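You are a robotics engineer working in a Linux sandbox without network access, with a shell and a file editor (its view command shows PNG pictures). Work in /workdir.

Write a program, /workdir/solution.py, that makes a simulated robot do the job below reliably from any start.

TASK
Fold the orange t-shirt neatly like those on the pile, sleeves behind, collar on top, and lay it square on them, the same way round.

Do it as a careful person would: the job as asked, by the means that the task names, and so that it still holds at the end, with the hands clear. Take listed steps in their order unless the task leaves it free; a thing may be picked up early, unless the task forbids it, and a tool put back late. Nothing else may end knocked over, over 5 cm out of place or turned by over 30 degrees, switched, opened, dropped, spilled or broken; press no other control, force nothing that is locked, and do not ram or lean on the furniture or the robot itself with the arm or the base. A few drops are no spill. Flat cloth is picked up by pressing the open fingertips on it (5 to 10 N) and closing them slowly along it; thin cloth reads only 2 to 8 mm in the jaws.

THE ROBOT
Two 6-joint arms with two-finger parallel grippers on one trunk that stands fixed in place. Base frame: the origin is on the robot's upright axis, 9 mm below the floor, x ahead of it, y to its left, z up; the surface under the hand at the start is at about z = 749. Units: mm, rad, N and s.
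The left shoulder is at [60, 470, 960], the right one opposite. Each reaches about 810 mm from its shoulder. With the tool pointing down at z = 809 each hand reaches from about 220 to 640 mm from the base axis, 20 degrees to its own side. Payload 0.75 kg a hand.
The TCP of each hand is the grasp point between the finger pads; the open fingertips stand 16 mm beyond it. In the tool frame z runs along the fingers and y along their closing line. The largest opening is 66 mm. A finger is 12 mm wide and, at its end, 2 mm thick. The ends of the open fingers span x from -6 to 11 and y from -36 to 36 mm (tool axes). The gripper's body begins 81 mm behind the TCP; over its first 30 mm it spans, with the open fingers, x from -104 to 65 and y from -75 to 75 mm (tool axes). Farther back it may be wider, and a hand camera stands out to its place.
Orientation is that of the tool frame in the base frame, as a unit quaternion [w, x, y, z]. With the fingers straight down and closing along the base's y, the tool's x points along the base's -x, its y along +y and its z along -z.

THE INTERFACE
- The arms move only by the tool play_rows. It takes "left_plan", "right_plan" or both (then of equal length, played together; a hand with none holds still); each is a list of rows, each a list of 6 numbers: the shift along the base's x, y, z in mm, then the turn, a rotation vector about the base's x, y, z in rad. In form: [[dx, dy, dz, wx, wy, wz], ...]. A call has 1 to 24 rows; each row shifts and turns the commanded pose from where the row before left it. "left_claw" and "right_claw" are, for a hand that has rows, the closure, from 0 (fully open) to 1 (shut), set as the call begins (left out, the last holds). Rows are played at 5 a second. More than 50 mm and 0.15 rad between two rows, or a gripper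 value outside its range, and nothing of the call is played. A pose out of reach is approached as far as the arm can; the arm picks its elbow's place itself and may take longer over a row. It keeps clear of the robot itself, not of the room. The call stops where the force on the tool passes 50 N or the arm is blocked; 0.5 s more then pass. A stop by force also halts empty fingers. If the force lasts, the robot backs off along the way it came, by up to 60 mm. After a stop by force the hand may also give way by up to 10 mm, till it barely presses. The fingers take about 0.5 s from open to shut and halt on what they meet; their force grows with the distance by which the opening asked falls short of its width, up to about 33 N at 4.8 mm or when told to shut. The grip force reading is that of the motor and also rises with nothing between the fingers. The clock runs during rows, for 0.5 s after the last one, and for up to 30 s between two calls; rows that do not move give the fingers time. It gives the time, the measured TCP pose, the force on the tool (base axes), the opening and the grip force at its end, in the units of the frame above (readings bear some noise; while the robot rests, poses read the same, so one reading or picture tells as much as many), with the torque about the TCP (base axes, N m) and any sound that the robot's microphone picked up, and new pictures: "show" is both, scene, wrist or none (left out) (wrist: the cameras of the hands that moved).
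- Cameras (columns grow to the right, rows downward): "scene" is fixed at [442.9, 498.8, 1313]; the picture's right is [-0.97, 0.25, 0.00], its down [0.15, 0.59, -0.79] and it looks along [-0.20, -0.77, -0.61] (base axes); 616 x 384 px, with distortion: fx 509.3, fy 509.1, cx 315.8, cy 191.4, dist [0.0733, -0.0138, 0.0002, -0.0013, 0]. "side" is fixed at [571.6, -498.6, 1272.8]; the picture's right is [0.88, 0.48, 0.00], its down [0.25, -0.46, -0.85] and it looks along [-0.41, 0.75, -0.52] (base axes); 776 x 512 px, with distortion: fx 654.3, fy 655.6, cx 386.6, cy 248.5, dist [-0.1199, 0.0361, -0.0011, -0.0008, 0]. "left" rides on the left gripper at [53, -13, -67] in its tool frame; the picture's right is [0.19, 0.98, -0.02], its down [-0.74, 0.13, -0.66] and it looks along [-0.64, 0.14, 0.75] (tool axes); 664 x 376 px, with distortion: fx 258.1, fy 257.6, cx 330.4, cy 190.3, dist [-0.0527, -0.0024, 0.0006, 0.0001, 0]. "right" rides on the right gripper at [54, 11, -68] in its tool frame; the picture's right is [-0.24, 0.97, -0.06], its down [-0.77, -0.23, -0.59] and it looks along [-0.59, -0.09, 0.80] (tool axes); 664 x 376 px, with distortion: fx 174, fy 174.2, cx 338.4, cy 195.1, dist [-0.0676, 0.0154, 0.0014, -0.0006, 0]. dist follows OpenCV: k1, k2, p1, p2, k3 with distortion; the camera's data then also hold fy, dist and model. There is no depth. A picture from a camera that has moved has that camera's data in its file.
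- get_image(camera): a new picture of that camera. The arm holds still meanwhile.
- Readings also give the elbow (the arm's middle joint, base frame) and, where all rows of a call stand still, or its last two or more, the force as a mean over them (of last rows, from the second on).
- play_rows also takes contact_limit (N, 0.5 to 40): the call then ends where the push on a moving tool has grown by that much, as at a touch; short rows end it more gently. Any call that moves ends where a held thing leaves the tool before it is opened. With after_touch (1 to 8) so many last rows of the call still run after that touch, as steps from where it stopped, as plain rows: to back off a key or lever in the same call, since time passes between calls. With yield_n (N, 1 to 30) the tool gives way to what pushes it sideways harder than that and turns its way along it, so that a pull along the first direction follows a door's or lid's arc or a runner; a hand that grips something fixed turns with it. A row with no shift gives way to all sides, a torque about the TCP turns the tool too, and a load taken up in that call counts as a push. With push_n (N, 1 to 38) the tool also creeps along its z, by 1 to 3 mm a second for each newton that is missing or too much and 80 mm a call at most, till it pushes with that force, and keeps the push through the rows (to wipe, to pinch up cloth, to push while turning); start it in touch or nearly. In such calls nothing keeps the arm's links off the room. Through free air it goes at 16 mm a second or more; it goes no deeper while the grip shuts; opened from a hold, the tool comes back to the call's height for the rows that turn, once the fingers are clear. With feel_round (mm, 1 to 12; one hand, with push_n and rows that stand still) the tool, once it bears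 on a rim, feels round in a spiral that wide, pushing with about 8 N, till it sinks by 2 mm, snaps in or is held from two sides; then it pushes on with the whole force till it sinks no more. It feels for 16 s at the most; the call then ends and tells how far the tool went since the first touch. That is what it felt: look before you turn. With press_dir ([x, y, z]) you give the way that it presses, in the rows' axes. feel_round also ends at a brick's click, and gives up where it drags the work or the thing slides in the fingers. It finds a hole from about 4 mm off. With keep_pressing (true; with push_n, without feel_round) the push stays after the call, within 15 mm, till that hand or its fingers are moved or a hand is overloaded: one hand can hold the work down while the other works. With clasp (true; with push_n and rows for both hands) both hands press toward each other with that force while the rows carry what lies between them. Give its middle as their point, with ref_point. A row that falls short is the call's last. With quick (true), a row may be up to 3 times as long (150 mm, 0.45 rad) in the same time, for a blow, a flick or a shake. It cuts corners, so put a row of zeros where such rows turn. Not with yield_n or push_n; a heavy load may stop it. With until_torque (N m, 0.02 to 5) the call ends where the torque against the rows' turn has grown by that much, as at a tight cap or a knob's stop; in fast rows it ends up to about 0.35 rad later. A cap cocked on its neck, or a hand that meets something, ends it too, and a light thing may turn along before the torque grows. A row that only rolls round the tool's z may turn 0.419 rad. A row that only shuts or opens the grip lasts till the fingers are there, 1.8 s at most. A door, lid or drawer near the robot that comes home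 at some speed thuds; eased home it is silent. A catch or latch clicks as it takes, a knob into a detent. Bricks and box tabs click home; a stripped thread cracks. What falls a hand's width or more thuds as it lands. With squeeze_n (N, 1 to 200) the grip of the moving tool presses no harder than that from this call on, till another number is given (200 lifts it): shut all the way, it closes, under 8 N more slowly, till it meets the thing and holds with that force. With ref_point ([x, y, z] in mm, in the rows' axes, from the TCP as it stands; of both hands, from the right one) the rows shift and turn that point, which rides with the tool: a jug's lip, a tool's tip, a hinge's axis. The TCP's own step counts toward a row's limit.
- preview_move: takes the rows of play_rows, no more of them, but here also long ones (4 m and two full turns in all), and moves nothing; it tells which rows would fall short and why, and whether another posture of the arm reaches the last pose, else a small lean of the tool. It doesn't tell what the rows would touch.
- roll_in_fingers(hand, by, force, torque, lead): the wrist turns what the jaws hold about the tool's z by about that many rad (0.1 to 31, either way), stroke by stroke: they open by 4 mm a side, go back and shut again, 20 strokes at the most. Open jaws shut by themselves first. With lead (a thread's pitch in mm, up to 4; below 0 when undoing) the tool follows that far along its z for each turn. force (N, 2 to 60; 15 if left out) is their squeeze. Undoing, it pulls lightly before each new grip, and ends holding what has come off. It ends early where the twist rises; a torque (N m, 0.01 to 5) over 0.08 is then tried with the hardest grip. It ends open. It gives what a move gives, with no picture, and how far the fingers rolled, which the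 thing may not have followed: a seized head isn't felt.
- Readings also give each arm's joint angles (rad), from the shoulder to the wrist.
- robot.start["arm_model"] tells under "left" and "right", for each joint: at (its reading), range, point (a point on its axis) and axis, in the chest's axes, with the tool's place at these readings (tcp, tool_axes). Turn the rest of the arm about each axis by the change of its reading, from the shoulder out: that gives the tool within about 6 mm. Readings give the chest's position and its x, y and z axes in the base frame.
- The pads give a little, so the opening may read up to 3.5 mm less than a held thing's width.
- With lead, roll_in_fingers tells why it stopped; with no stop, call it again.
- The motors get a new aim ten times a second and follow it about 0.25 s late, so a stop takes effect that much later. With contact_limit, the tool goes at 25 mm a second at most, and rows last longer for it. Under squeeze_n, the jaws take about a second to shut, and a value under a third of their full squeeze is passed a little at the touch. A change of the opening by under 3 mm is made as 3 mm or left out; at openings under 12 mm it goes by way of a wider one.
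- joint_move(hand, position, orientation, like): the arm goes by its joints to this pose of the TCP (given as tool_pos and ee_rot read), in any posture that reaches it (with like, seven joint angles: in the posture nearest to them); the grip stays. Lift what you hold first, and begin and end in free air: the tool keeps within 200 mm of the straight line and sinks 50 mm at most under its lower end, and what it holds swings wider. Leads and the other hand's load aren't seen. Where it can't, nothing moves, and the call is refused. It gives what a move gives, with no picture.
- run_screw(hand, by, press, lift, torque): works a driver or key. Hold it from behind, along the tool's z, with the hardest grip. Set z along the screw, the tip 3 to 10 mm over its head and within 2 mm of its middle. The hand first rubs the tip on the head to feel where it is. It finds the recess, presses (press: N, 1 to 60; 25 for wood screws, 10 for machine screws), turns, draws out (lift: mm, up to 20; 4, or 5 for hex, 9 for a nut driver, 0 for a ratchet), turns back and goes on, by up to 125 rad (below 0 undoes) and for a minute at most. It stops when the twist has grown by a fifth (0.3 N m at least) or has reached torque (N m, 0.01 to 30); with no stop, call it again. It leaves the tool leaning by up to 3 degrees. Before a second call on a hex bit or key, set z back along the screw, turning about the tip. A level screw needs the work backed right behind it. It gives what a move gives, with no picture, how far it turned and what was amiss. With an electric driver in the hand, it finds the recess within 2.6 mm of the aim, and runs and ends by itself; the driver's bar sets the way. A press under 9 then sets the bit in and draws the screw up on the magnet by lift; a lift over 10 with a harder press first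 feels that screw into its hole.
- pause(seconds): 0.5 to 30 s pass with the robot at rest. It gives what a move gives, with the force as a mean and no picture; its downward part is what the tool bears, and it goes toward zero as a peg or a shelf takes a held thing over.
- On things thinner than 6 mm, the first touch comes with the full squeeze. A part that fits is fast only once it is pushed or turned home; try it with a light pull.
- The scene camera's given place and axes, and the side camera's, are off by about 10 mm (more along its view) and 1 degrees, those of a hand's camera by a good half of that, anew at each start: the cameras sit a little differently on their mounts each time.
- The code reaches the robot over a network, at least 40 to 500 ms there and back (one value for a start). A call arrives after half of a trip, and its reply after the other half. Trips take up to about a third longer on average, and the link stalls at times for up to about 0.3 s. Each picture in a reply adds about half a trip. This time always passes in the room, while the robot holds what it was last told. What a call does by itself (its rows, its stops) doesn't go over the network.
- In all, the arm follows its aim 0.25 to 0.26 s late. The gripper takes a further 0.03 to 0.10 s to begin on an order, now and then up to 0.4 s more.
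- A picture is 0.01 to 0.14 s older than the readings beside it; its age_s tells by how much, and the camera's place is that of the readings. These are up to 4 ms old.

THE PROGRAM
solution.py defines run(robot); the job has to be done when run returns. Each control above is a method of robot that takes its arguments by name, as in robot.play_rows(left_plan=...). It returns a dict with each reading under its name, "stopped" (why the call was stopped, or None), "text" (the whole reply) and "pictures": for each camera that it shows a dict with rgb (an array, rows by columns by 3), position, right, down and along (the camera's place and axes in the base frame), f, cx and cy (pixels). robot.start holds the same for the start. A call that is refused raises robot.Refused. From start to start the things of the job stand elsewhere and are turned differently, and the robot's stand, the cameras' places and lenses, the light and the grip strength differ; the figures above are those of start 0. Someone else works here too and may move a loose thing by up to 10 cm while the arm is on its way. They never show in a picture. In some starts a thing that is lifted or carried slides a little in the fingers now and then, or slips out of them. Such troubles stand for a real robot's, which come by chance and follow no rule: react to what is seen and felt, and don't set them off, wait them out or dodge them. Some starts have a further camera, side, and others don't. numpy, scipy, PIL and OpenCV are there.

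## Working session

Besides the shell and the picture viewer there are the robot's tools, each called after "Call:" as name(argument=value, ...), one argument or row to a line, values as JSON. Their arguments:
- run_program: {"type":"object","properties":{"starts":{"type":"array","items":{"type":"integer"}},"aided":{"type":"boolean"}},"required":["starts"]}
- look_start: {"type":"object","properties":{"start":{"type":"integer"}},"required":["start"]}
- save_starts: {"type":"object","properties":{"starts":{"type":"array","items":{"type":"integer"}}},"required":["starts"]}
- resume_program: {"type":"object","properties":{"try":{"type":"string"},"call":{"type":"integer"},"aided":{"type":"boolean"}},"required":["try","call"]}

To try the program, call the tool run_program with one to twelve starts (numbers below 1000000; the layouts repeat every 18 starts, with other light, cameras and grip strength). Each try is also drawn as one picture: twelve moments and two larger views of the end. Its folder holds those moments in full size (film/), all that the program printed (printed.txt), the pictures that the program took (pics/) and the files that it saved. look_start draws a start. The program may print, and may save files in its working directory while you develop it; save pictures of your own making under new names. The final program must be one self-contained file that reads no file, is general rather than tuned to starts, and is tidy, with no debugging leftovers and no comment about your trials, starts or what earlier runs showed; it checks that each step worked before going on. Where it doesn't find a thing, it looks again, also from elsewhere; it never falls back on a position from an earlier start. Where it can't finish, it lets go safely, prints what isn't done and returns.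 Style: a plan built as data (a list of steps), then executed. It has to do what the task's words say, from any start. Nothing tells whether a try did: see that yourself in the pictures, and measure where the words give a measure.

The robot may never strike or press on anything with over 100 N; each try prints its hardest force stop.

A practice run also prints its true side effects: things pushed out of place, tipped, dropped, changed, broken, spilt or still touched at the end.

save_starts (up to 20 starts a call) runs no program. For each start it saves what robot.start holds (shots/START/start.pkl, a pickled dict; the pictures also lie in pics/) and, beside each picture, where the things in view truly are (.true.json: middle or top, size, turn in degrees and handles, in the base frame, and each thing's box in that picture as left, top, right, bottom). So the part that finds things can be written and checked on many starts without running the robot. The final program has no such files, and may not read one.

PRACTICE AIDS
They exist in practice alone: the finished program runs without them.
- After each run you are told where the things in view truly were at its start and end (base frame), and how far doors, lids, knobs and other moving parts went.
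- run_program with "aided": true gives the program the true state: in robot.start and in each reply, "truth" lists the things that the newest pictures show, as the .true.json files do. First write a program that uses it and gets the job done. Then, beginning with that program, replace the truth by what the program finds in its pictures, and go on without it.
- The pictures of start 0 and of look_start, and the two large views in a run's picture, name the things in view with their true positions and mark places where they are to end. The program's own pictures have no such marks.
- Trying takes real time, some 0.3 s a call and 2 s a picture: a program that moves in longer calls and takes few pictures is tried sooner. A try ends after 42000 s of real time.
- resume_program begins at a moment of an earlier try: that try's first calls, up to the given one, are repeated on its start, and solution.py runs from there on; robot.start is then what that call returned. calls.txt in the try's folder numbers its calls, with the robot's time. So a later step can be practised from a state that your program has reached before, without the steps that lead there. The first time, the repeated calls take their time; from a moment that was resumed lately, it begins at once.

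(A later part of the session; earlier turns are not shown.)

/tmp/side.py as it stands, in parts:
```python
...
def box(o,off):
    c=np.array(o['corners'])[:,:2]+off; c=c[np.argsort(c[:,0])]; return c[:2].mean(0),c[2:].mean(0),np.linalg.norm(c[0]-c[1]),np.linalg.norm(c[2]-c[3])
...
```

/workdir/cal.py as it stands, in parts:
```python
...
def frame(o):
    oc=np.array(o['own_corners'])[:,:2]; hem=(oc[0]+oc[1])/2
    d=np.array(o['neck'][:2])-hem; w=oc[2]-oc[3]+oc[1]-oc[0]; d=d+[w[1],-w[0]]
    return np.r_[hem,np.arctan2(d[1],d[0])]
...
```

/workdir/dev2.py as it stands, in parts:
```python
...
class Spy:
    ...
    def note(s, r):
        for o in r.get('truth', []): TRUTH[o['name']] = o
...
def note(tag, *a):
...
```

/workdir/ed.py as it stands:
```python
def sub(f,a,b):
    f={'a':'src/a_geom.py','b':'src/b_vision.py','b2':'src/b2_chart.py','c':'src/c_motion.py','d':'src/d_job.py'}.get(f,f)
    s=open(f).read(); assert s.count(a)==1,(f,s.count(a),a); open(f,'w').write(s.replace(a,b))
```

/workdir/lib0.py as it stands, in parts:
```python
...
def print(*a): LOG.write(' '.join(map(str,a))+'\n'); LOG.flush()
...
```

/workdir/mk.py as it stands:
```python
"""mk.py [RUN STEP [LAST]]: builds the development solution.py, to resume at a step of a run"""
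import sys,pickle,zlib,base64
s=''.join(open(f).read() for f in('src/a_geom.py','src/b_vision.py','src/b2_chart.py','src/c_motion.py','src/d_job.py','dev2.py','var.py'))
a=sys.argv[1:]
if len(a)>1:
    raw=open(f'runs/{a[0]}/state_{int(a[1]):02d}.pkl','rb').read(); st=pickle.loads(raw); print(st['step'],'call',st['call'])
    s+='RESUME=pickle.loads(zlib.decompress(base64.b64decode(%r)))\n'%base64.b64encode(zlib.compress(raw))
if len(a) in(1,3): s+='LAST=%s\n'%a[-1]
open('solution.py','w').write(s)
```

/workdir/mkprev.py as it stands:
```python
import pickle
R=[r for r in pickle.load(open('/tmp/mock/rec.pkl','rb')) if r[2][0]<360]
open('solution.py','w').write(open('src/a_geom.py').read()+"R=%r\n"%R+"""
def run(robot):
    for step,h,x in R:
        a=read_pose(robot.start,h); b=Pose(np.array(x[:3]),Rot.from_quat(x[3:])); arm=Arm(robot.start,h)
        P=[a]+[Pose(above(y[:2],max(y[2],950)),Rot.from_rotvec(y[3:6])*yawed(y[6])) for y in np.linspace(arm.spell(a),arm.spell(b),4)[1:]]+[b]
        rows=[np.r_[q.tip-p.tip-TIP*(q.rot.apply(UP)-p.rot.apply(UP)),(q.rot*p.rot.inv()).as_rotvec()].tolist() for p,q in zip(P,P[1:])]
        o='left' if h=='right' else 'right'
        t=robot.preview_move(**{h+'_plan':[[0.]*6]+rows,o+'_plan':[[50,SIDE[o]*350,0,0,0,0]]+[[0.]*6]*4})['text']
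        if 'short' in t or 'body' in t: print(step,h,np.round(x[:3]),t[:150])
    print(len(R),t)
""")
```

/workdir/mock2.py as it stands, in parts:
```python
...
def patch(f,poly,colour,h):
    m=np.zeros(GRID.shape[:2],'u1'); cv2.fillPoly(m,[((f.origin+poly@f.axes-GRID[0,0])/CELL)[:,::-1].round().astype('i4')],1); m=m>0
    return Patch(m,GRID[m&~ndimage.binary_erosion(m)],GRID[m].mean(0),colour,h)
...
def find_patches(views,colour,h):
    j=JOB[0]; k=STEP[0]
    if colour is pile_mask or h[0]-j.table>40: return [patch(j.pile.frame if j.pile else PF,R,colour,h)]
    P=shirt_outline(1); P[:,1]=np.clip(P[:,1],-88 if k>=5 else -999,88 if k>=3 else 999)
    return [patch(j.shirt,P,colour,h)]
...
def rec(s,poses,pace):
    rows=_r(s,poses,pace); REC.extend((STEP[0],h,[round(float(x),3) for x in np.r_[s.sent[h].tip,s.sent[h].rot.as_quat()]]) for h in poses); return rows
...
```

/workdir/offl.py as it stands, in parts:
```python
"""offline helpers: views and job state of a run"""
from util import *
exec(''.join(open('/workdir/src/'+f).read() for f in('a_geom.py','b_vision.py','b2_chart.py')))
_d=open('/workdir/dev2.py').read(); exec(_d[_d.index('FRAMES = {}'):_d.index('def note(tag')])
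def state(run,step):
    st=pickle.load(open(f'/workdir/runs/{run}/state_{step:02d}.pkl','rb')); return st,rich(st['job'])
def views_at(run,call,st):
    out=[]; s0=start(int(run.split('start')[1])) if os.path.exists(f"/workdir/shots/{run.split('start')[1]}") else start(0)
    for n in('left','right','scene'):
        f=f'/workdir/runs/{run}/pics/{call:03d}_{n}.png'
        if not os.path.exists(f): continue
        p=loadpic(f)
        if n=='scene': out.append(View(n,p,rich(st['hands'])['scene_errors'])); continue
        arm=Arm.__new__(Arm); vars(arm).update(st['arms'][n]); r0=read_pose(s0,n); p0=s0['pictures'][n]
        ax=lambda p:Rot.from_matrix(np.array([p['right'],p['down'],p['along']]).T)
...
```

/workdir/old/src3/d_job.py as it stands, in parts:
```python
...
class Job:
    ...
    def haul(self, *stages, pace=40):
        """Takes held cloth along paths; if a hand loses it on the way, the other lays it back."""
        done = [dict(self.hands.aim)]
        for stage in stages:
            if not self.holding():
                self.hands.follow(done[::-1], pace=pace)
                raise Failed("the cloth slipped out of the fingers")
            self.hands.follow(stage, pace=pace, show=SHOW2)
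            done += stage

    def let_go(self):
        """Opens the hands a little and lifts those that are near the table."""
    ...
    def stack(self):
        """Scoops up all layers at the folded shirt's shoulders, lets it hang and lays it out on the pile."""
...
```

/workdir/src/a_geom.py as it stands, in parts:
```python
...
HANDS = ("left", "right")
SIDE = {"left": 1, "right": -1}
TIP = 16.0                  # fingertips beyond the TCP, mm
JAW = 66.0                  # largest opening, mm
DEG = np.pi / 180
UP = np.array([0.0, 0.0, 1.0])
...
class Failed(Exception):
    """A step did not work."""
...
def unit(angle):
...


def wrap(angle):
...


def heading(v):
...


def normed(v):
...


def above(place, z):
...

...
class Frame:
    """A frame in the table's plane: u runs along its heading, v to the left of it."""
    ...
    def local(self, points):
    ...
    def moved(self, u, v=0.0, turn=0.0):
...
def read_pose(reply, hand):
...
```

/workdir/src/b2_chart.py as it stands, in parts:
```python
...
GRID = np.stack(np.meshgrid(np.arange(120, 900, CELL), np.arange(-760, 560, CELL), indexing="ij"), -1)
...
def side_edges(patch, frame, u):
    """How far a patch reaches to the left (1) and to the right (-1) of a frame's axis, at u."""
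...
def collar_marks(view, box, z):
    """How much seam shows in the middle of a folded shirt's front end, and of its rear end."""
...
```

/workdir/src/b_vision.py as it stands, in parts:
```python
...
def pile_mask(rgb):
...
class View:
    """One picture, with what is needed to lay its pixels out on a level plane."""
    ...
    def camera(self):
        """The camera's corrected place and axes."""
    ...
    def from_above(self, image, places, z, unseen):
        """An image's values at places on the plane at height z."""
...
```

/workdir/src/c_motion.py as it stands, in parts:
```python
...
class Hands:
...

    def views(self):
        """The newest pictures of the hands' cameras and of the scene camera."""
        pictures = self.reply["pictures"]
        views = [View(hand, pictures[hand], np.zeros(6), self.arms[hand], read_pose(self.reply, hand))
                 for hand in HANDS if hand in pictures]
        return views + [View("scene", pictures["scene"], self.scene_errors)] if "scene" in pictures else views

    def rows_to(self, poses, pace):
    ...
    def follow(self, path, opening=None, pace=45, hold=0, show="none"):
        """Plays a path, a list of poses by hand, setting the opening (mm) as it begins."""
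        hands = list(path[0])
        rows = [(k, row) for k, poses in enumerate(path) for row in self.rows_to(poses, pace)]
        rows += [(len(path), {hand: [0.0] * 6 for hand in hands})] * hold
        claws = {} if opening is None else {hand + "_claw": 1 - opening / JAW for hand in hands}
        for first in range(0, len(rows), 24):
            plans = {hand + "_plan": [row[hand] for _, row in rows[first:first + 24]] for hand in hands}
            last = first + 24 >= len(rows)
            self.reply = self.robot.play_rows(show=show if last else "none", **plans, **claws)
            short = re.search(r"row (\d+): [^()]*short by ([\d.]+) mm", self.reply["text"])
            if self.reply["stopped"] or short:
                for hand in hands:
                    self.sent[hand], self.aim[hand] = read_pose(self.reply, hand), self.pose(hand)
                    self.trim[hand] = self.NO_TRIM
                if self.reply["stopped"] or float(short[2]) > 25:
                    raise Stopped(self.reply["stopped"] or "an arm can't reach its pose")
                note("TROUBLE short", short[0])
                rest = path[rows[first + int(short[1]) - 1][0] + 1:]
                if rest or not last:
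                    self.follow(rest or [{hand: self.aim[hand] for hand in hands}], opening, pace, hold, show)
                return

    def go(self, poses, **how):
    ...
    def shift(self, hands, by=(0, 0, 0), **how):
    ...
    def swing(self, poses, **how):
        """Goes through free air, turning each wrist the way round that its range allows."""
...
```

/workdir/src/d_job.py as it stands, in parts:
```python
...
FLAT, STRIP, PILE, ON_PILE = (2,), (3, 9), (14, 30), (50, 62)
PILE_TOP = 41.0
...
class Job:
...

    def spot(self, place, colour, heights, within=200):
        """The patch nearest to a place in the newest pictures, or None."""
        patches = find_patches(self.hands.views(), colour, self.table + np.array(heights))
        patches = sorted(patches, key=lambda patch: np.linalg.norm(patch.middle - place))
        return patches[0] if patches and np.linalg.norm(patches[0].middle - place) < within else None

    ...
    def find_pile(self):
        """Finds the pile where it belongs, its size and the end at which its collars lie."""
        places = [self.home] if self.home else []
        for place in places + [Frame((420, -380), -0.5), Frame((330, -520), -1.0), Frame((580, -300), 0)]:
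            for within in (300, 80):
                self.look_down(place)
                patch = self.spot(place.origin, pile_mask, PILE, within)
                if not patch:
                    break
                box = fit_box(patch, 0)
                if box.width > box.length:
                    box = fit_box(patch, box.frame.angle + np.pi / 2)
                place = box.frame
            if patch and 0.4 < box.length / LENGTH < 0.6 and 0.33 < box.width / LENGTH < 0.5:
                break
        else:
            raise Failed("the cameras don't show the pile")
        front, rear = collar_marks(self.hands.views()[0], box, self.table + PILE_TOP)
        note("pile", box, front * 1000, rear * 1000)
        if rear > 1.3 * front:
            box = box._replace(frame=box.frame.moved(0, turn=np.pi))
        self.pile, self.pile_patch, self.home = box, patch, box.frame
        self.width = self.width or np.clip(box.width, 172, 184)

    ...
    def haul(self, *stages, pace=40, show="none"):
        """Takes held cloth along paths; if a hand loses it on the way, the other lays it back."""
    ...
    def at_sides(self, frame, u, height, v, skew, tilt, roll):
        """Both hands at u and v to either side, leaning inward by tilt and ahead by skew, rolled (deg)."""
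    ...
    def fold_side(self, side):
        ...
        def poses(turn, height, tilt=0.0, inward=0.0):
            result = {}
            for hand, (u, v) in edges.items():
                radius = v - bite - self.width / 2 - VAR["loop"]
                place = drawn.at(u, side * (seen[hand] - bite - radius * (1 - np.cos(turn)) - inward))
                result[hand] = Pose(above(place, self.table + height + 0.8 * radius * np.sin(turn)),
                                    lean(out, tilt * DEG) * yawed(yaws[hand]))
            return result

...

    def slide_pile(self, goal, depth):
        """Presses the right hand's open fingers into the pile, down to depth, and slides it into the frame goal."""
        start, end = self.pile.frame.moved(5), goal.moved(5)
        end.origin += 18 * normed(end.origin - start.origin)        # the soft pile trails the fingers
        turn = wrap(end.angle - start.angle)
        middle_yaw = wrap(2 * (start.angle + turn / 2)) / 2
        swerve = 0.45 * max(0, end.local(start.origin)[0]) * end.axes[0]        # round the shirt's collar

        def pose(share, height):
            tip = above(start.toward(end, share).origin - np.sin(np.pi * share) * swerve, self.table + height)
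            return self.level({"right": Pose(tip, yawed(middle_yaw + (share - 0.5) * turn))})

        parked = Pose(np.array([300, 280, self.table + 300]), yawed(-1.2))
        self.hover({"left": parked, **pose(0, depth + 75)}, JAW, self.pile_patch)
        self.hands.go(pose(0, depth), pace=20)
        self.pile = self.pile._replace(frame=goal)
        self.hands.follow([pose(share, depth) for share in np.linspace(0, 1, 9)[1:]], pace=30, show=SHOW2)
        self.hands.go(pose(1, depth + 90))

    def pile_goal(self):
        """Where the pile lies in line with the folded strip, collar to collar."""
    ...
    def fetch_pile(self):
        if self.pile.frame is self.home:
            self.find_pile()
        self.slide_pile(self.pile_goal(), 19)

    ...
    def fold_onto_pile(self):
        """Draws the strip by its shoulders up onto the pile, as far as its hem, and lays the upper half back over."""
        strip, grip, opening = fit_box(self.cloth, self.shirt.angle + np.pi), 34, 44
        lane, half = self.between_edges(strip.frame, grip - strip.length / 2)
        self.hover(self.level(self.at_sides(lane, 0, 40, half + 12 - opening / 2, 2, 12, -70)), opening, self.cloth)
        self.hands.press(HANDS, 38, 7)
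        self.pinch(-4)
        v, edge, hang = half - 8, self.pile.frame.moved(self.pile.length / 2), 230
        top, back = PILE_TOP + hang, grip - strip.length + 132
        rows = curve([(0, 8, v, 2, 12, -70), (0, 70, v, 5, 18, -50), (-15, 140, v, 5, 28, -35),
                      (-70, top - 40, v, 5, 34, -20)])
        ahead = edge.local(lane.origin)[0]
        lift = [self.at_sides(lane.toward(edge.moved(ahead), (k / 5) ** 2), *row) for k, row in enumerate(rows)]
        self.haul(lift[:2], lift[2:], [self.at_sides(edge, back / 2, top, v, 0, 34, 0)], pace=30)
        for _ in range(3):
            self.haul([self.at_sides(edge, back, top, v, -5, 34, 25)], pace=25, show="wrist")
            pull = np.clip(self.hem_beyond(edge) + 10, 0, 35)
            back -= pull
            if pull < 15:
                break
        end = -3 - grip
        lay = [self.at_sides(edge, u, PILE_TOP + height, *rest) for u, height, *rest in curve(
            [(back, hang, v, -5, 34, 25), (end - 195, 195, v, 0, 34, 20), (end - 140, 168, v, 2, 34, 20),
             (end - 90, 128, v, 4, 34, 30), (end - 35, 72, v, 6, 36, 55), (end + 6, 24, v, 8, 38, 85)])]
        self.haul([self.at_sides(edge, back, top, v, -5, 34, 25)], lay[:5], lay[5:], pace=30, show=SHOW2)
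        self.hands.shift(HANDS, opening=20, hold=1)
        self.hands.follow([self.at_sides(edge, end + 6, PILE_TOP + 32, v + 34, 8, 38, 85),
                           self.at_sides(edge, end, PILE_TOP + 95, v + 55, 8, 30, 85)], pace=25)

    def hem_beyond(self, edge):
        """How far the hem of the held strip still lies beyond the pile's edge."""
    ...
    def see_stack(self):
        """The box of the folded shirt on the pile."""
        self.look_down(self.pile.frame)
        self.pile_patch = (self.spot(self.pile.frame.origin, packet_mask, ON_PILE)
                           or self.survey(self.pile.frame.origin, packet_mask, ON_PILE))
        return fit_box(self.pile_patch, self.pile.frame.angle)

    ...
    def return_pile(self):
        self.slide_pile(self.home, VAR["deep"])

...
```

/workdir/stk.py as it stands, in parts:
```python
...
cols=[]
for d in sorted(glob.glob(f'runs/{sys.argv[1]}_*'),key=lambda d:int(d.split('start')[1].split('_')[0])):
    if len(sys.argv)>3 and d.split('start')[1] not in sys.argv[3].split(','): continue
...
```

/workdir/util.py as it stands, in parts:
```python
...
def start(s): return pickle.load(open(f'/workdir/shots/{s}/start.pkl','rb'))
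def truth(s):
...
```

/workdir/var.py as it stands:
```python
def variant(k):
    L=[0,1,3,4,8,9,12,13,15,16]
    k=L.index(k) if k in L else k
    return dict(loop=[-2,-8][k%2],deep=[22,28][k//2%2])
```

View /workdir/v/m.png

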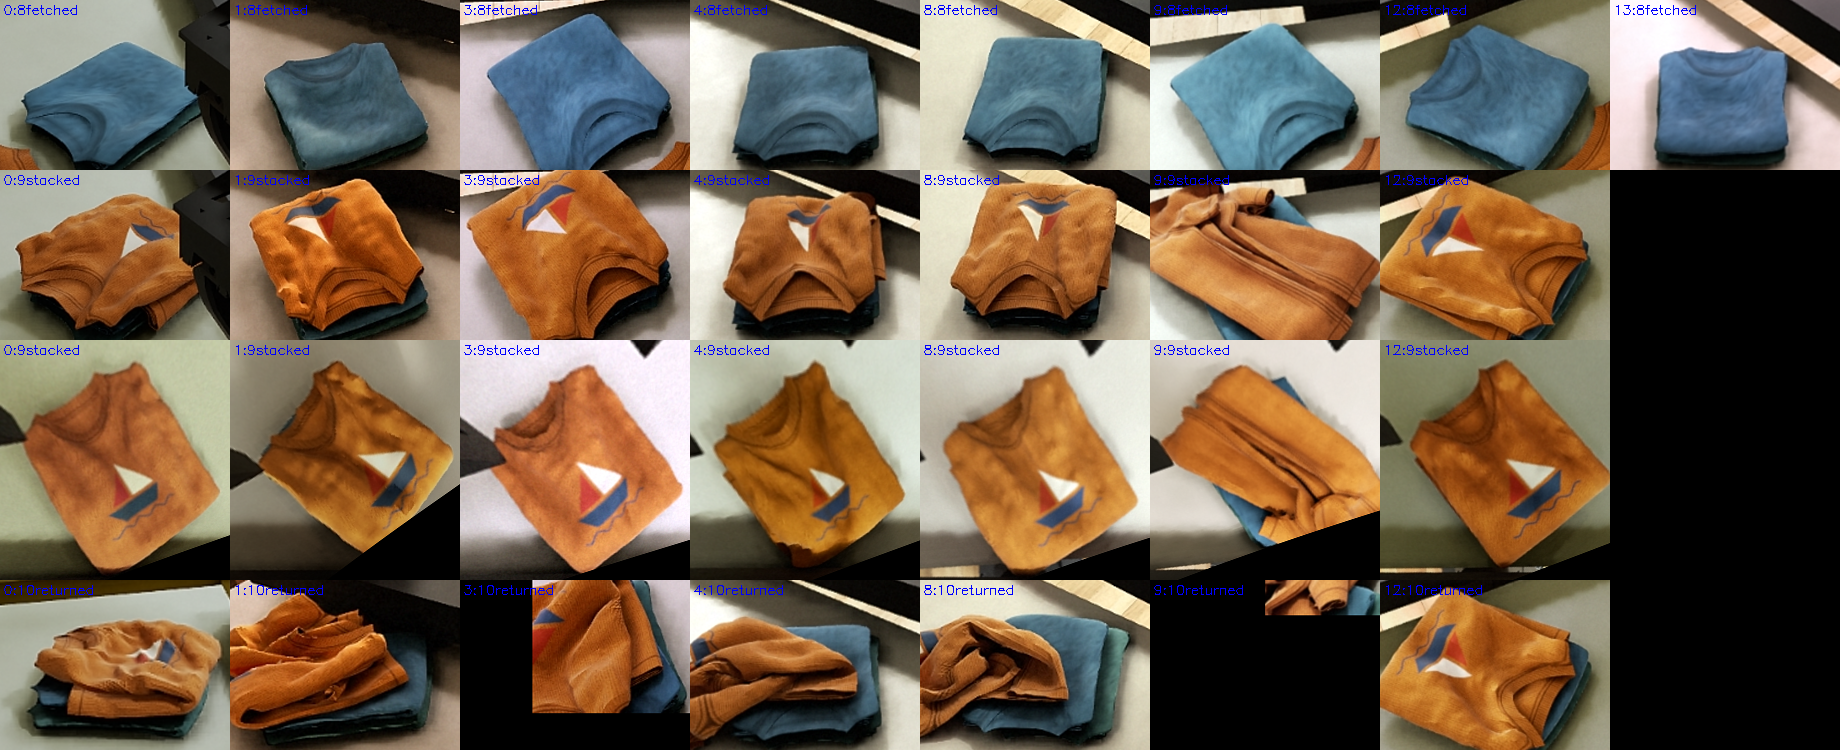

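```bash
cd /workdir && for s in 0 1 3 4 8 9; do echo -n "$s: "; grep -E '^[0-9]+ slide_pile' runs/026_start$s/log.txt | grep -vE 'Fz -' | sed -E 's/.*aim \[ *([-0-9]+)\. +([-0-9]+)\. +([-0-9]+)\.\] err \[ *([-0-9.]+) +([-0-9.]+) +([-0-9.]+) *\].*Fz ([-0-9.]+).*/dz\6 F\7/' | tr '\n' '|'; echo; done; ./sm 026 '# pile' | cut -c1-110; grep -B3 -m1 'passed its limit' runs/026_start1/log.txt | cut -c1-200 | grep -v TRUE;  grep -E '^57 ' runs/026_start1/log.txt | cut -c1-200; grep -E '^(19|2[0-4]) ' runs/026_start0/log.txt | ./l2 100
python - <<'E'
from offl import *
for n in (0,1,3,4,8,12):
    run=f'026_start{n}'; st,job=state(run,9); pile=job['pile']; edge=pile.frame.moved(pile.length/2); z=job['table']; out=[]
    for t in('9hem','9stacked'):
        pics,T,_=pickle.load(open(f'runs/{run}/look_{t}.pkl','rb')); o=T['orange t-shirt']; out.append(edge.local(np.array(o['own_corners'])[:2,:2])[:,0].round().tolist())
    f=lambda p:edge.local(np.array(p)[...,:2]).round().astype(int).tolist()
    print(n,out,'neck',f(o['neck']),'O',sorted(f(o['corners'])),'B',sorted(f(T['folded blue kids t-shirt']['corners'])))
for n in range(18):
    T=truth(n)
    if 'folded blue kids t-shirt' in T:
        c=np.array(T['folded blue kids t-shirt']['corners'])[:,:2]; c=c[np.argsort(c[:,0])]; print(n,c.mean(0).round().tolist(),round(heading(c[2:].mean(0)-c[:2].mean(0))/DEG),end='; ')
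E
```

```text
0: dz13. F3.4|dz7.8 F3.2|dz12.5 F5.6|dz7.4 F0.6|
1: dz9.6 F4.8|dz3.4 F3.8|dz6.1 F3.5|dz2.8 F3.9|dz17.4 F5.1|
3: dz9.5 F4.5|dz5.2 F1.6|dz10.5 F4.4|dz5.1 F1.6|
4: dz7.6 F5.3|dz4.5 F3.4|dz7.4 F3.3|dz0.2 F1.4|
8: dz10.1 F3.3|dz5.4 F3.5|dz11.8 F4.9|dz4.3 F2.7|
9: dz5.8 F4.2|dz3.6 F2.8|dz7.1 F4.0|dz5.1 F4.5|
0 pile Box(365,-442 -30° 209x176) 5.9 6.5 @9|pile Box(366,-442 -30° 209x176) 9.1 3.5 @62
1 pile Box(324,-390 20° 207x178) 2.9 9.6 @9|pile Box(325,-390 20° 207x178) 3.0 9.0 @52
3 pile Box(482,-293 21° 210x176) 3.6 1.3 @9|pile Box(482,-294 21° 210x176) 3.8 1.3 @55
4 pile Box(521,-325 4.8° 209x176) 5.0 1.1 @9|pile Box(520,-325 4.4° 209x176) 4.8 1.0 @49
8 pile Box(499,-342 -4.2° 208x175) 2.9 0.9 @9|pile Box(499,-342 -4.5° 208x175) 3.0 0.9 @55
9 pile Box(547,-316 -16° 210x177) 3.1 1.0 @9|pile Box(547,-315 -16° 210x177) 3.0 1.0 @56
12 pile Box(349,-525 -26° 211x180) 3.3 10 @9|pile Box(348,-524 -26° 212x180) 3.5 10 @52
13 pile Box(402,-278 -0.3° 210x177) 3.4 6.8 @9|pile Box(401,-279 -0.2° 209x177) 3.2 8.0 @57
# TROUBLE check @57 t149
# STEP slide the pile within reach of both hands @57 t149
58 swing<hover<slide_pile l t 152.2 aim [ 298.  281. 1041.] err [0. 0. 0.] rot [0. 0. 0.] z [  -3.   -1. -100.] q [ -1.  91. -27.] Fz 1.1 w 65.6 stopped in row 6 (right hand): the force on the tool pa
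57 swing<look_down<pile_fet l t 148.7 aim [ 300.  280. 1039.] err [-2.2  1.   2.3] rot [-0.4  1.5  0.8] z [   0.    0. -100.] q [ -1.  91. -27.] Fz -2.4 w 65.6  ['right hand out of reach, approached a
57 swing<look_down<pile_fet r t 148.7 aim [ 331. -130. 1039.] err [  15.8    0.8 -198.6] rot [  -3.1   -5.6 -163.9] z [   0.    0. -100.] q [ -1.  69. 175.] Fz -2.9 w 65.6  ['right hand out of reach, 
19 press l [277 227 739] err [0.2 -2.7 11.9] z [4 -1 -100] Fz 13.0 w 35.9
20 shift l [277 227 740] err [2.3 -3.6 11.8] z [4 -1 -100] Fz 10.9 w 2.3
20 shift r [341 -56 744] err [3.4 -0.2 7.7] z [4 -1 -100] Fz 7.9 w 2.1
21 haul l [342 220 848] err [-6.7 0.4 4.1] z [0 0 -100] Fz 0.4 w 2.1
21 haul r [370 -59 797] err [-6.1 -3.2 -11.4] z [0 0 -100] Fz -3.2 w 1.3
22 haul l [526 196 780] err [0 0 0] z [-17 -2 -98] Fz 0.4 w 2.1 stopped in row 8 (right hand): the h
22 haul r [450 -68 769] err [0 0 0] z [-19 11 -97] Fz -0.8 w 0.0 stopped in row 8 (right hand): the 
23 shift l [526 196 780] err [0.2 -0.2 -0 ] z [-17 -2 -98] Fz 0.9 w 24.1
24 shift r [450 -68 769] err [0.3 0.3 -1.1] z [-19 11 -97] Fz -0.7 w 23.9
0 [[-65.0, -56.0], [-68.0, -57.0]] neck [1, 13] O [[-236, 104], [-223, -95], [-18, -94], [-11, 91]] B [[-214, 68], [-211, -71], [-22, 94], [-15, -92]]
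1 [[-30.0, -21.0], [-31.0, -25.0]] neck [-7, -7] O [[-218, -85], [-211, 88], [-18, -90], [-18, 85]] B [[-187, -83], [-177, 104], [5, -65], [11, 72]]
3 [[-49.0, -59.0], [-49.0, -58.0]] neck [-6, 7] O [[-228, 83], [-226, -87], [-15, 88], [-10, -96]] B [[-211, -72], [-208, 68], [-15, -97], [-11, 90]]
4 [[8.0, 4.0], [-58.0, -59.0]] neck [-8, -3] O [[-226, -88], [-223, 91], [-20, 82], [-16, -90]] B [[-213, 60], [-212, -79], [-17, 89], [-14, -97]]
8 [[-1.0, -3.0], [-44.0, -46.0]] neck [1, -5] O [[-217, -95], [-216, 95], [-11, 82], [-9, -96]] B [[-205, -79], [-204, 59], [-9, 89], [-7, -97]]
12 [[-36.0, -35.0], [-37.0, -34.0]] neck [-2, -6] O [[-225, 78], [-214, -111], [-14, 82], [-6, -89]] B [[-185, 91], [-181, -94], [6, -69], [9, 71]]
0 [353.0, -442.0] -30; 1 [311.0, -399.0] 22; 2 [383.0, -364.0] 19; 3 [475.0, -303.0] 21; 4 [509.0, -336.0] 5; 5 [338.0, -360.0] 5; 6 [408.0, -437.0] -33; 7 [340.0, -412.0] 11; 8 [504.0, -346.0] -4; 9 [532.0, -316.0] -17; 10 [480.0, -401.0] 15; 11 [449.0, -286.0] 7; 12 [343.0, -527.0] -26; 13 [394.0, -285.0] 0; 15 [605.0, -304.0] 38; 16 [371.0, -521.0] -13; 17 [304.0, -422.0] -8; 
```

```bash
cd /workdir && python - <<'E'
from ed import sub
sub('d','frame.origin - 22 * unit(yaw), self.table + 300)','frame.origin - 55 * unit(yaw), self.table + 310)')
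sub('d','''        self.hands.swing({"left": parked, "right": pose}, opening=JAW, show="both")
''','''        self.hands.swing({"left": parked, "right": pose}, opening=JAW, show="both")
''')
sub('b2','''    marks = []
    for end in (1, -1):
        top = view.from_above(grey, box.frame.origin + np.stack([end * u, v], -1) @ box.frame.axes, z, 0)
        marks.append(np.abs(ndimage.gaussian_laplace(top, 2.5))[4:-4, 4:-4].mean())
    return marks
''','''    grey[~ndimage.binary_fill_holes(pile_mask(view.rgb))] = np.nan
    marks = []
    for end in (1, -1):
        top = view.from_above(grey, box.frame.origin + np.stack([end * u, v], -1) @ box.frame.axes, z, np.nan)
        marks.append(np.nanmean(np.abs(ndimage.gaussian_laplace(top, 2.5))[4:-4, 4:-4]))
    return marks
''')
sub('d','collar_marks(self.hands.views()[0], box','collar_marks(self.hands.views()[1], box')
E
cat > t_col.py <<'E'
from offl import *
for d in sorted(glob.glob('runs/02[46]_*')):
    run=d[5:]; pics,T,z=pickle.load(open(d+'/look_1pile.pkl','rb')); st,job=state(run,2); box=job['pile']
    if abs(wrap(box.frame.angle))>1.6: box=box._replace(frame=box.frame.moved(0,turn=np.pi))
    print(run[2:].replace('start',''),[ (np.array(collar_marks(View(n,pics[n],np.zeros(6)),box,z+41))*1000).round(1).tolist() for n in('left','right')],end='; ')
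E
python t_col.py 2>&1 | sed -E 's/(\.[0-9])[0-9]+/\1/g'
```

```text
<string>:484: RuntimeWarning: Mean of empty slice
4_0 [[1.7, nan], [5.6, 2.2]]; 4_1 [[2.7, nan], [6.6, 3.0]]; 4_15 [[2.5, 1.0], [6.3, 2.5]]; 4_3 [[3.5, 1.2], [6.4, 2.5]]; 4_4 [[3.0, 1.1], [5.8, 2.2]]; 4_6 [[1.8, 0.6], [5.0, 1.8]]; 4_7 [[2.2, 1.0], [6.1, 2.2]]; 4_9 [[2.0, 1.0], [5.6, 2.0]]; 6_0 [[2.0, nan], [5.8, 2.4]]; 6_1 [[2.7, nan], [6.9, 3.2]]; 6_12 [[2.7, 1.6], [6.4, 2.5]]; 6_13 [[2.7, 1.0], [5.9, 2.2]]; 6_3 [[3.5, 1.2], [6.4, 2.5]]; 6_4 [[3.2, 1.1], [5.9, 2.4]]; 6_8 [[2.4, 0.8], [5.9, 2.2]]; 6_9 [[2.0, 1.0], [5.6, 2.0]]; 
```

```bash
cd /workdir && python - <<'E'
from ed import sub
sub('d','''    def spot(self, place, colour, heights, within=200):
        """The patch nearest to a place in the newest pictures, or None."""
        patches = find_patches(self.hands.views(), colour, self.table + np.array(heights))''','''    def spot(self, place, colour, heights, within=200, cameras=CAMERAS):
        """The patch nearest to a place in the newest pictures, or None."""
        patches = find_patches(self.hands.views(cameras), colour, self.table + np.array(heights))''')
sub('a','SIDE = {','CAMERAS = ("left", "right", "scene")\nSIDE = {')
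sub('c','''    def views(self):
        """The newest pictures of the hands' cameras and of the scene camera."""
        pictures = self.reply["pictures"]
        views = [View(hand, pictures[hand], np.zeros(6), self.arms[hand], read_pose(self.reply, hand))
                 for hand in HANDS if hand in pictures]
        return views + [View("scene", pictures["scene"], self.scene_errors)] if "scene" in pictures else views
''','''    def views(self, cameras=CAMERAS):
        """The pictures of these cameras that came with the newest readings."""
        pictures = self.reply["pictures"]
        return [View(name, pictures[name], np.zeros(6), self.arms[name], read_pose(self.reply, name))
                if name in HANDS else View(name, pictures[name], self.scene_errors)
                for name in cameras if name in pictures]
''')
sub('d','self.hands.views()[1], box','self.hands.views(["right"])[0], box')
sub('d','self.spot(self.pile.frame.origin, packet_mask, ON_PILE)','self.spot(self.pile.frame.origin, packet_mask, ON_PILE, cameras=["right"])')
sub('c','''short by ([\\d.]+) mm", self''','''short by ([\\d.]+) mm and ([\\d.]+) rad", self''')
sub('c','float(short[2]) > 25:','float(short[2]) > 25 or float(short[3]) > 0.25:')
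sub('d','- VAR["loop"]','+ 6')
sub('d','''self.pile.length / 2), 230
        top, back = PILE_TOP + hang, grip - strip.length + 132''','''self.pile.length / 2), 192
        top, back = PILE_TOP + hang, grip - strip.length + 100''')
sub('d','''        for _ in range(3):
            self.haul([self.at_sides(edge, back, top, v, -5, 34, 25)], pace=25, show="wrist")
            pull = np.clip(self.hem_beyond(edge) + 10, 0, 35)
            back -= pull
            if pull < 15:
                break
        end = -3 - grip
''','''        for _ in range(3):
            self.haul([self.at_sides(edge, back, top, v, -5, 34, 25)], pace=25, show="wrist")
            hem = self.hem_beyond(edge)
            if hem < -12:
                break
            back -= np.clip(hem + 6, 10, 25)
        end = 2 - grip
''')
sub('d','(-70, top - 40, v, 5, 34, -20)','(-70, top - 20, v, 5, 34, -20)')
sub('d','(end - 195, 195, v, 0, 34, 20)','(end - 205, 192, v, 0, 34, 20)')
sub('d','''        if not patch:
            raise Failed("the cameras don't show the hem")
        hems = [side_edges(patch, edge.moved(0, turn=-np.pi / 2), v)[1] for v in range(-60, 61, 20)]
        note("hem", np.median(hems), np.array(hems))
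        return np.median(hems)
''','''        along, across = edge.local(GRID[patch.cells] if patch else [edge.origin]).T
        hems = [along[np.abs(across - v) < 5].max(initial=-100) for v in range(-45, 46, 15)]
        note("hem", np.median(hems))
        return np.median(hems)
''')
sub('d','''    def slide_pile(self, goal, depth):''','''    def slide_pile(self, goal, depth, trail, pace=30, back=0):''')
sub('d','''end.origin += 18 * normed''','''end.origin += trail * normed''')
sub('d','middle_yaw = wrap(2 * (start.angle + turn / 2)) / 2','middle_yaw = 0.4 + wrap(2 * (start.angle + turn / 2 - 0.4)) / 2')
sub('d','''pace=30, show=SHOW2)
        self.hands.go(pose(1, depth + 90))''','''pace=pace, show=SHOW2)
        if back:
            self.hands.shift(["right"], above(back * normed(start.origin - end.origin), 0))
        self.hands.shift(["right"], 100 * UP)''')
sub('d','pose(0, depth + 75)','pose(0, 105)')
sub('d','self.pile_goal(), 19)','self.pile_goal(), 19, 18)')
sub('d','self.slide_pile(self.home, VAR["deep"])','self.slide_pile(self.home, VAR["deep"], 25 + 0.4 * VAR["back"], VAR["pace"], VAR["back"])')
open('var.py','w').write('''def variant(k):
    L=[0,1,3,4,8,9,12,13,15,16]
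    k=L.index(k) if k in L else k
    return dict(deep=[14,6][k%2],pace=[48,48,24][k%3],back=[0,0,0,45][k%4]*(k!=3)+45*(k==6))
''')
E
python mk.py && python mock2.py 4 | grep -v STEP | cut -c1-100 | tail -4; python - <<'E'
import pickle
R=pickle.load(open('/tmp/mock/rec.pkl','rb')); pickle.dump([r for r in R if r[0] in(5,9)],open('/tmp/mock/rec.pkl','wb'))
E
python mkprev.py
```

```text
   RISK left [567. 194. 775.] [-6. 73. 64.] True 14.5
   RISK right [501. -77. 775.] [  8.  68. -54.] True 16.9
   RISK right [529. -78. 788.] [  14.   64. -154.] True 10.8
The orange shirt lies folded on the pile.
```

Call:
run_program(
  starts=[4],
  aided=true,
)

```text
start 4: the program ran to its end; ended at 2 s after 45 calls; force stops 0; side effects: none; picture: runs/027_start4/film.png
truly, at the start (base frame, mm): orange t-shirt middle [419.0, 124.0, 732.0], its own corners (two of the hem, then the upper outer ends) [[185.0, -38.0, 732.0], [190.0, 295.0, 732.0], [538.0, 375.0, 733.0], [530.0, -130.0, 733.0]], the middle of its top edge [622.0, 121.0, 732.0], 100% lying open; folded blue kids t-shirt middle [522.0, -335.0, 760.0]; folded teal kids t-shirt middle [515.0, -329.0, 740.0]
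truly, at the end (base frame, mm): orange t-shirt middle [419.0, 124.0, 732.0], its own corners (two of the hem, then the upper outer ends) [[185.0, -38.0, 732.0], [190.0, 295.0, 732.0], [538.0, 375.0, 733.0], [530.0, -130.0, 733.0]], the middle of its top edge [622.0, 121.0, 732.0], 100% lying open; folded blue kids t-shirt middle [522.0, -335.0, 760.0]; folded teal kids t-shirt middle [515.0, -329.0, 740.0]
45 every row is in reach
```

```bash
cd /workdir && python mk.py
```

```text
(no output)
```

Call:
run_program(
  starts=[0,1,3,4,8,9,12,13],
  aided=true,
)

```text
start 0: the program ran to its end; ended at 172 s after 84 calls; force stops 0; side effects: kid pile was pushed out of place; picture: runs/028_start0/film.png
truly, at the start (base frame, mm): orange t-shirt middle [426.0, 54.0, 751.0], its own corners (two of the hem, then the upper outer ends) [[197.0, -117.0, 751.0], [191.0, 216.0, 751.0], [535.0, 309.0, 752.0], [545.0, -196.0, 752.0]], the middle of its top edge [628.0, 58.0, 751.0], 100% lying open; folded blue kids t-shirt middle [365.0, -447.0, 779.0]; folded teal kids t-shirt middle [362.0, -439.0, 759.0]
truly, at the end (base frame, mm): orange t-shirt middle [403.0, -418.0, 793.0], its own corners (two of the hem, then the upper outer ends) [[491.0, -361.0, 771.0], [515.0, -389.0, 774.0], [407.0, -477.0, 787.0], [361.0, -398.0, 794.0]], the middle of its top edge [469.0, -453.0, 810.0], 24% lying open; folded blue kids t-shirt middle [388.0, -402.0, 778.0]; folded teal kids t-shirt middle [393.0, -380.0, 758.0]
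The orange shirt lies folded on the pile.

start 1: the program ran to its end; ended at 200 s after 80 calls; force stops 0; side effects: none; picture: runs/028_start1/film.png
truly, at the start (base frame, mm): orange t-shirt middle [454.0, 50.0, 741.0], its own corners (two of the hem, then the upper outer ends) [[183.0, -40.0, 740.0], [282.0, 278.0, 741.0], [639.0, 256.0, 741.0], [488.0, -225.0, 741.0]], the middle of its top edge [647.0, -11.0, 740.0], 100% lying open; folded blue kids t-shirt middle [322.0, -393.0, 769.0]; folded teal kids t-shirt middle [314.0, -390.0, 748.0]
truly, at the end (base frame, mm): orange t-shirt middle [301.0, -383.0, 780.0], its own corners (two of the hem, then the upper outer ends) [[361.0, -321.0, 782.0], [378.0, -357.0, 789.0], [349.0, -425.0, 768.0], [287.0, -311.0, 776.0]], the middle of its top edge [403.0, -346.0, 778.0], 27% lying open; folded blue kids t-shirt middle [320.0, -345.0, 763.0]; folded teal kids t-shirt middle [309.0, -325.0, 747.0]
The orange shirt lies folded on the pile.

start 3: the program ran to its end; ended at 227 s after 80 calls; force stops 0; side effects: none; picture: runs/028_start3/film.png
truly, at the start (base frame, mm): orange t-shirt middle [443.0, 148.0, 750.0], its own corners (two of the hem, then the upper outer ends) [[209.0, -16.0, 749.0], [213.0, 317.0, 750.0], [560.0, 399.0, 750.0], [554.0, -106.0, 750.0]], the middle of its top edge [645.0, 145.0, 749.0], 100% lying open; folded blue kids t-shirt middle [487.0, -297.0, 778.0]; folded teal kids t-shirt middle [479.0, -294.0, 757.0]
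truly, at the end (base frame, mm): orange t-shirt middle [502.0, -270.0, 798.0], its own corners (two of the hem, then the upper outer ends) [[579.0, -218.0, 769.0], [575.0, -240.0, 769.0], [489.0, -267.0, 787.0], [461.0, -225.0, 789.0]], the middle of its top edge [571.0, -239.0, 823.0], 22% lying open; folded blue kids t-shirt middle [482.0, -287.0, 779.0]; folded teal kids t-shirt middle [480.0, -279.0, 756.0]
The orange shirt lies folded on the pile.

start 4: the program ran to its end; ended at 166 s after 81 calls; force stops 0; side effects: kid pile was pushed out of place; picture: runs/028_start4/film.png
truly, at the start (base frame, mm): orange t-shirt middle [419.0, 124.0, 732.0], its own corners (two of the hem, then the upper outer ends) [[185.0, -38.0, 732.0], [190.0, 295.0, 732.0], [538.0, 375.0, 733.0], [530.0, -130.0, 733.0]], the middle of its top edge [622.0, 121.0, 732.0], 100% lying open; folded blue kids t-shirt middle [522.0, -335.0, 760.0]; folded teal kids t-shirt middle [515.0, -329.0, 740.0]
truly, at the end (base frame, mm): orange t-shirt middle [491.0, -296.0, 747.0], its own corners (two of the hem, then the upper outer ends) [[542.0, -205.0, 741.0], [555.0, -294.0, 747.0], [527.0, -354.0, 742.0], [443.0, -253.0, 742.0]], the middle of its top edge [601.0, -284.0, 732.0], 25% lying open; folded blue kids t-shirt middle [373.0, -152.0, 756.0]; folded teal kids t-shirt middle [351.0, -135.0, 739.0]; socket switch middle [884.0, -355.0, 1017.0], turned to -7.0 degrees (shut -7.0, open 7.0); second socket switch middle [882.0, -385.0, 1017.0], turned to 7.0 degrees (shut -7.0, open 7.0)
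truly, parts that move: socket switch turns from -7 (shut) to 7 (open) degrees: -7 at the start, -7 to -7 on the way, -7 at the end; second socket switch turns from -7 (shut) to 7 (open) degrees: 7 at the start, 7 to 7 on the way, 7 at the end
The orange shirt lies folded on the pile.

start 8: the program ran to its end; ended at 200 s after 97 calls; force stops 0; side effects: kid pile was pushed out of place; picture: runs/028_start8/film.png
truly, at the start (base frame, mm): orange t-shirt middle [502.0, 137.0, 736.0], its own corners (two of the hem, then the upper outer ends) [[286.0, -49.0, 736.0], [256.0, 282.0, 736.0], [594.0, 398.0, 737.0], [638.0, -104.0, 737.0]], the middle of its top edge [704.0, 155.0, 736.0], 100% lying open; folded blue kids t-shirt middle [517.0, -346.0, 764.0]; folded teal kids t-shirt middle [511.0, -340.0, 744.0]
truly, at the end (base frame, mm): orange t-shirt middle [492.0, -322.0, 777.0], its own corners (two of the hem, then the upper outer ends) [[567.0, -278.0, 784.0], [575.0, -335.0, 781.0], [531.0, -353.0, 770.0], [478.0, -213.0, 781.0]], the middle of its top edge [609.0, -333.0, 765.0], 29% lying open; folded blue kids t-shirt middle [497.0, -283.0, 760.0]; folded teal kids t-shirt middle [488.0, -267.0, 743.0]
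The orange shirt lies folded on the pile.

start 9: the program ran to its end; ended at 198 s after 80 calls; force stops 0; side effects: none; picture: runs/028_start9/film.png
truly, at the start (base frame, mm): orange t-shirt middle [458.0, 109.0, 745.0], its own corners (two of the hem, then the upper outer ends) [[212.0, -35.0, 745.0], [243.0, 297.0, 745.0], [596.0, 349.0, 746.0], [548.0, -153.0, 746.0]], the middle of its top edge [660.0, 90.0, 745.0], 100% lying open; folded blue kids t-shirt middle [544.0, -319.0, 773.0]; folded teal kids t-shirt middle [540.0, -311.0, 753.0]
truly, at the end (base frame, mm): orange t-shirt middle [537.0, -297.0, 790.0], its own corners (two of the hem, then the upper outer ends) [[625.0, -273.0, 791.0], [613.0, -327.0, 799.0], [540.0, -307.0, 782.0], [546.0, -267.0, 777.0]], the middle of its top edge [651.0, -340.0, 784.0], 29% lying open; folded blue kids t-shirt middle [548.0, -294.0, 769.0]; folded teal kids t-shirt middle [544.0, -284.0, 751.0]
truly, parts that move: socket switch turns from -7 (shut) to 7 (open) degrees: -7 at the start, -7 to -7 on the way, -7 at the end; second socket switch turns from -7 (shut) to 7 (open) degrees: 7 at the start, 7 to 7 on the way, 7 at the end
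The orange shirt lies folded on the pile.

start 12: the program ran to its end; ended at 212 s after 80 calls; force stops 0; side effects: kid pile was pushed out of place; picture: runs/028_start12/film.png
truly, at the start (base frame, mm): orange t-shirt middle [491.0, -32.0, 738.0], its own corners (two of the hem, then the upper outer ends) [[326.0, -266.0, 737.0], [217.0, 49.0, 738.0], [517.0, 244.0, 739.0], [681.0, -233.0, 739.0]], the middle of its top edge [682.0, 34.0, 737.0], 100% lying open; folded blue kids t-shirt middle [355.0, -532.0, 766.0]; folded teal kids t-shirt middle [352.0, -524.0, 745.0]
truly, at the end (base frame, mm): orange t-shirt middle [358.0, -494.0, 778.0], its own corners (two of the hem, then the upper outer ends) [[446.0, -415.0, 795.0], [439.0, -523.0, 789.0], [380.0, -554.0, 773.0], [374.0, -426.0, 779.0]], the middle of its top edge [462.0, -561.0, 780.0], 31% lying open; folded blue kids t-shirt middle [389.0, -482.0, 761.0]; folded teal kids t-shirt middle [385.0, -470.0, 744.0]
The orange shirt lies folded on the pile.

start 13: the program ran to its end; ended at 219 s after 86 calls; force stops 0; side effects: kid pile was pushed out of place; picture: runs/028_start13/film.png
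truly, at the start (base frame, mm): orange t-shirt middle [496.0, 137.0, 746.0], its own corners (two of the hem, then the upper outer ends) [[262.0, -26.0, 745.0], [267.0, 307.0, 746.0], [615.0, 387.0, 746.0], [606.0, -117.0, 746.0]], the middle of its top edge [699.0, 134.0, 745.0], 100% lying open; folded blue kids t-shirt middle [406.0, -284.0, 774.0]; folded teal kids t-shirt middle [400.0, -278.0, 753.0]
truly, at the end (base frame, mm): orange t-shirt middle [382.0, -242.0, 777.0], its own corners (two of the hem, then the upper outer ends) [[432.0, -147.0, 792.0], [475.0, -251.0, 764.0], [426.0, -302.0, 751.0], [349.0, -187.0, 781.0]], the middle of its top edge [506.0, -266.0, 749.0], 32% lying open; folded blue kids t-shirt middle [365.0, -165.0, 769.0]; folded teal kids t-shirt middle [347.0, -143.0, 752.0]
The orange shirt lies folded on the pile.
```

```bash
cd /workdir && cat > rs <<'E'
#!/bin/sh
./sm $1 "${2:-TROUBLE|fetched|hem|stacked|returned}" | sed -E 's/\[np.float64[^]]*\]//g; s/Box//g; s/TROUBLE/T/g; s/; the commanded pose is now the measured one//g; s/\(the readings[^)]*\)//g' | cut -c1-${3:-520}
E
chmod +x rs; ./rs 028 'TROUBLE|hem|stacked'; cat > t_end.py <<'E'
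from offl import *
import sys
for d in sorted(glob.glob(f'runs/{sys.argv[1]}_*'),key=lambda d:int(d.split('start')[1].split('_')[0])):
    try: pics,T,z=pickle.load(open(f'{d}/look_{sys.argv[2]}.pkl','rb'))
    except Exception: continue
    o=T['orange t-shirt']; B=np.array(T['folded blue kids t-shirt']['corners'])[:,:2]; st,job=state(d[5:],9)
    f0=job['home'] if sys.argv[2][:2]=='10' else job['pile'].frame; B=B[np.argsort(f0.local(B)[:,0])]
    F=Frame(B.mean(0),heading(B[2:].mean(0)-B[:2].mean(0))); f=lambda p:F.local(np.array(p)[...,:2]).round().astype(int).tolist()
    print(d.split('start')[1],('hem %s neck %s O %s B %s teal %s top %.0f'%(f(o['own_corners'][:2]),f(o['neck']),sorted(f(o['corners'])),sorted(f(B))[::3],f(T['folded teal kids t-shirt']['centre']),o['top_z']-z)).replace(', ',',').replace('],[',' '))
E
python t_end.py 028 9stacked; python stk.py 028 9stacked:s,9stacked:r,10returned:r
```

```text
0 hem 31 @71|hem 4.5 @72|hem -3.8 @73|stacked (356,-88 38° 168x190) [32 8.9] 4.7 @79
1 hem 25 @68|hem -36 @69|stacked (331,-115 34° 219x186) [-5.1 -0.7] 0.6 @75
3 hem 34 @67|hem -0.4 @68|hem -8.8 @69|stacked (358,-82 39° 173x195) [36 8.3] 2.3 @75
4 hem -26 @70|stacked (323,-112 38° 212x184) [-3.2 8.2] 0.3 @76
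8 T the fingers closed on nothing @34|T check @39|hem -12 @86|stacked (334,-116 35° 212x192) [-4.2 -3.5] 0.9 @92
9 hem -10 @68|hem -24 @69|stacked (322,-96 31° 215x182) [3.1 8.4] -1.4 @75
12 hem -22 @68|stacked (325,-107 27° 215x190) [1.3 12] -2.9 @74
13 hem 2.7 @73|hem -30 @74|stacked (325,-112 35° 215x199) [-1.1 7.3] 1.3 @80
0 hem [[104,28 123,2]] neck [117,14] O [[-43,92 -33,-88 104,102 131,-68]] B [[-95,-69 100,-91]] teal [12,2] top 90
1 hem [[66,16 68,-10]] neck [107,-5] O [[-112,-82 -111,93 99,87 102,-86]] B [[-99,69 100,-93]] teal [5,4] top 76
3 hem [[123,16 108,2]] neck [119,15] O [[-44,86 -35,-82 107,100 113,-82]] B [[-96,-70 98,-91]] teal [12,4] top 89
4 hem [[73,46 65,6]] neck [113,6] O [[-105,101 -99,-79 102,-86 127,61]] B [[-100,-70 99,93]] teal [9,4] top 71
8 hem [[76,22 70,-11]] neck [108,-4] O [[-108,83 -99,-91 93,91 105,-95]] B [[-100,-70 100,93]] teal [10,4] top 76
9 hem [[83,43 80,4]] neck [114,2] O [[-100,101 -96,-75 82,108 104,-79]] B [[-100,-69 99,93]] teal [10,5] top 78
12 hem [[65,83 78,18]] neck [112,-5] O [[-106,-66 -106,109 98,-90 109,81]] B [[-98,-69 100,-93]] teal [8,3] top 75
13 hem [[77,37 76,-11]] neck [111,-2] O [[-101,-82 -94,101 99,90 106,-85]] B [[-99,-70 100,93]] teal [8,5] top 90
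```

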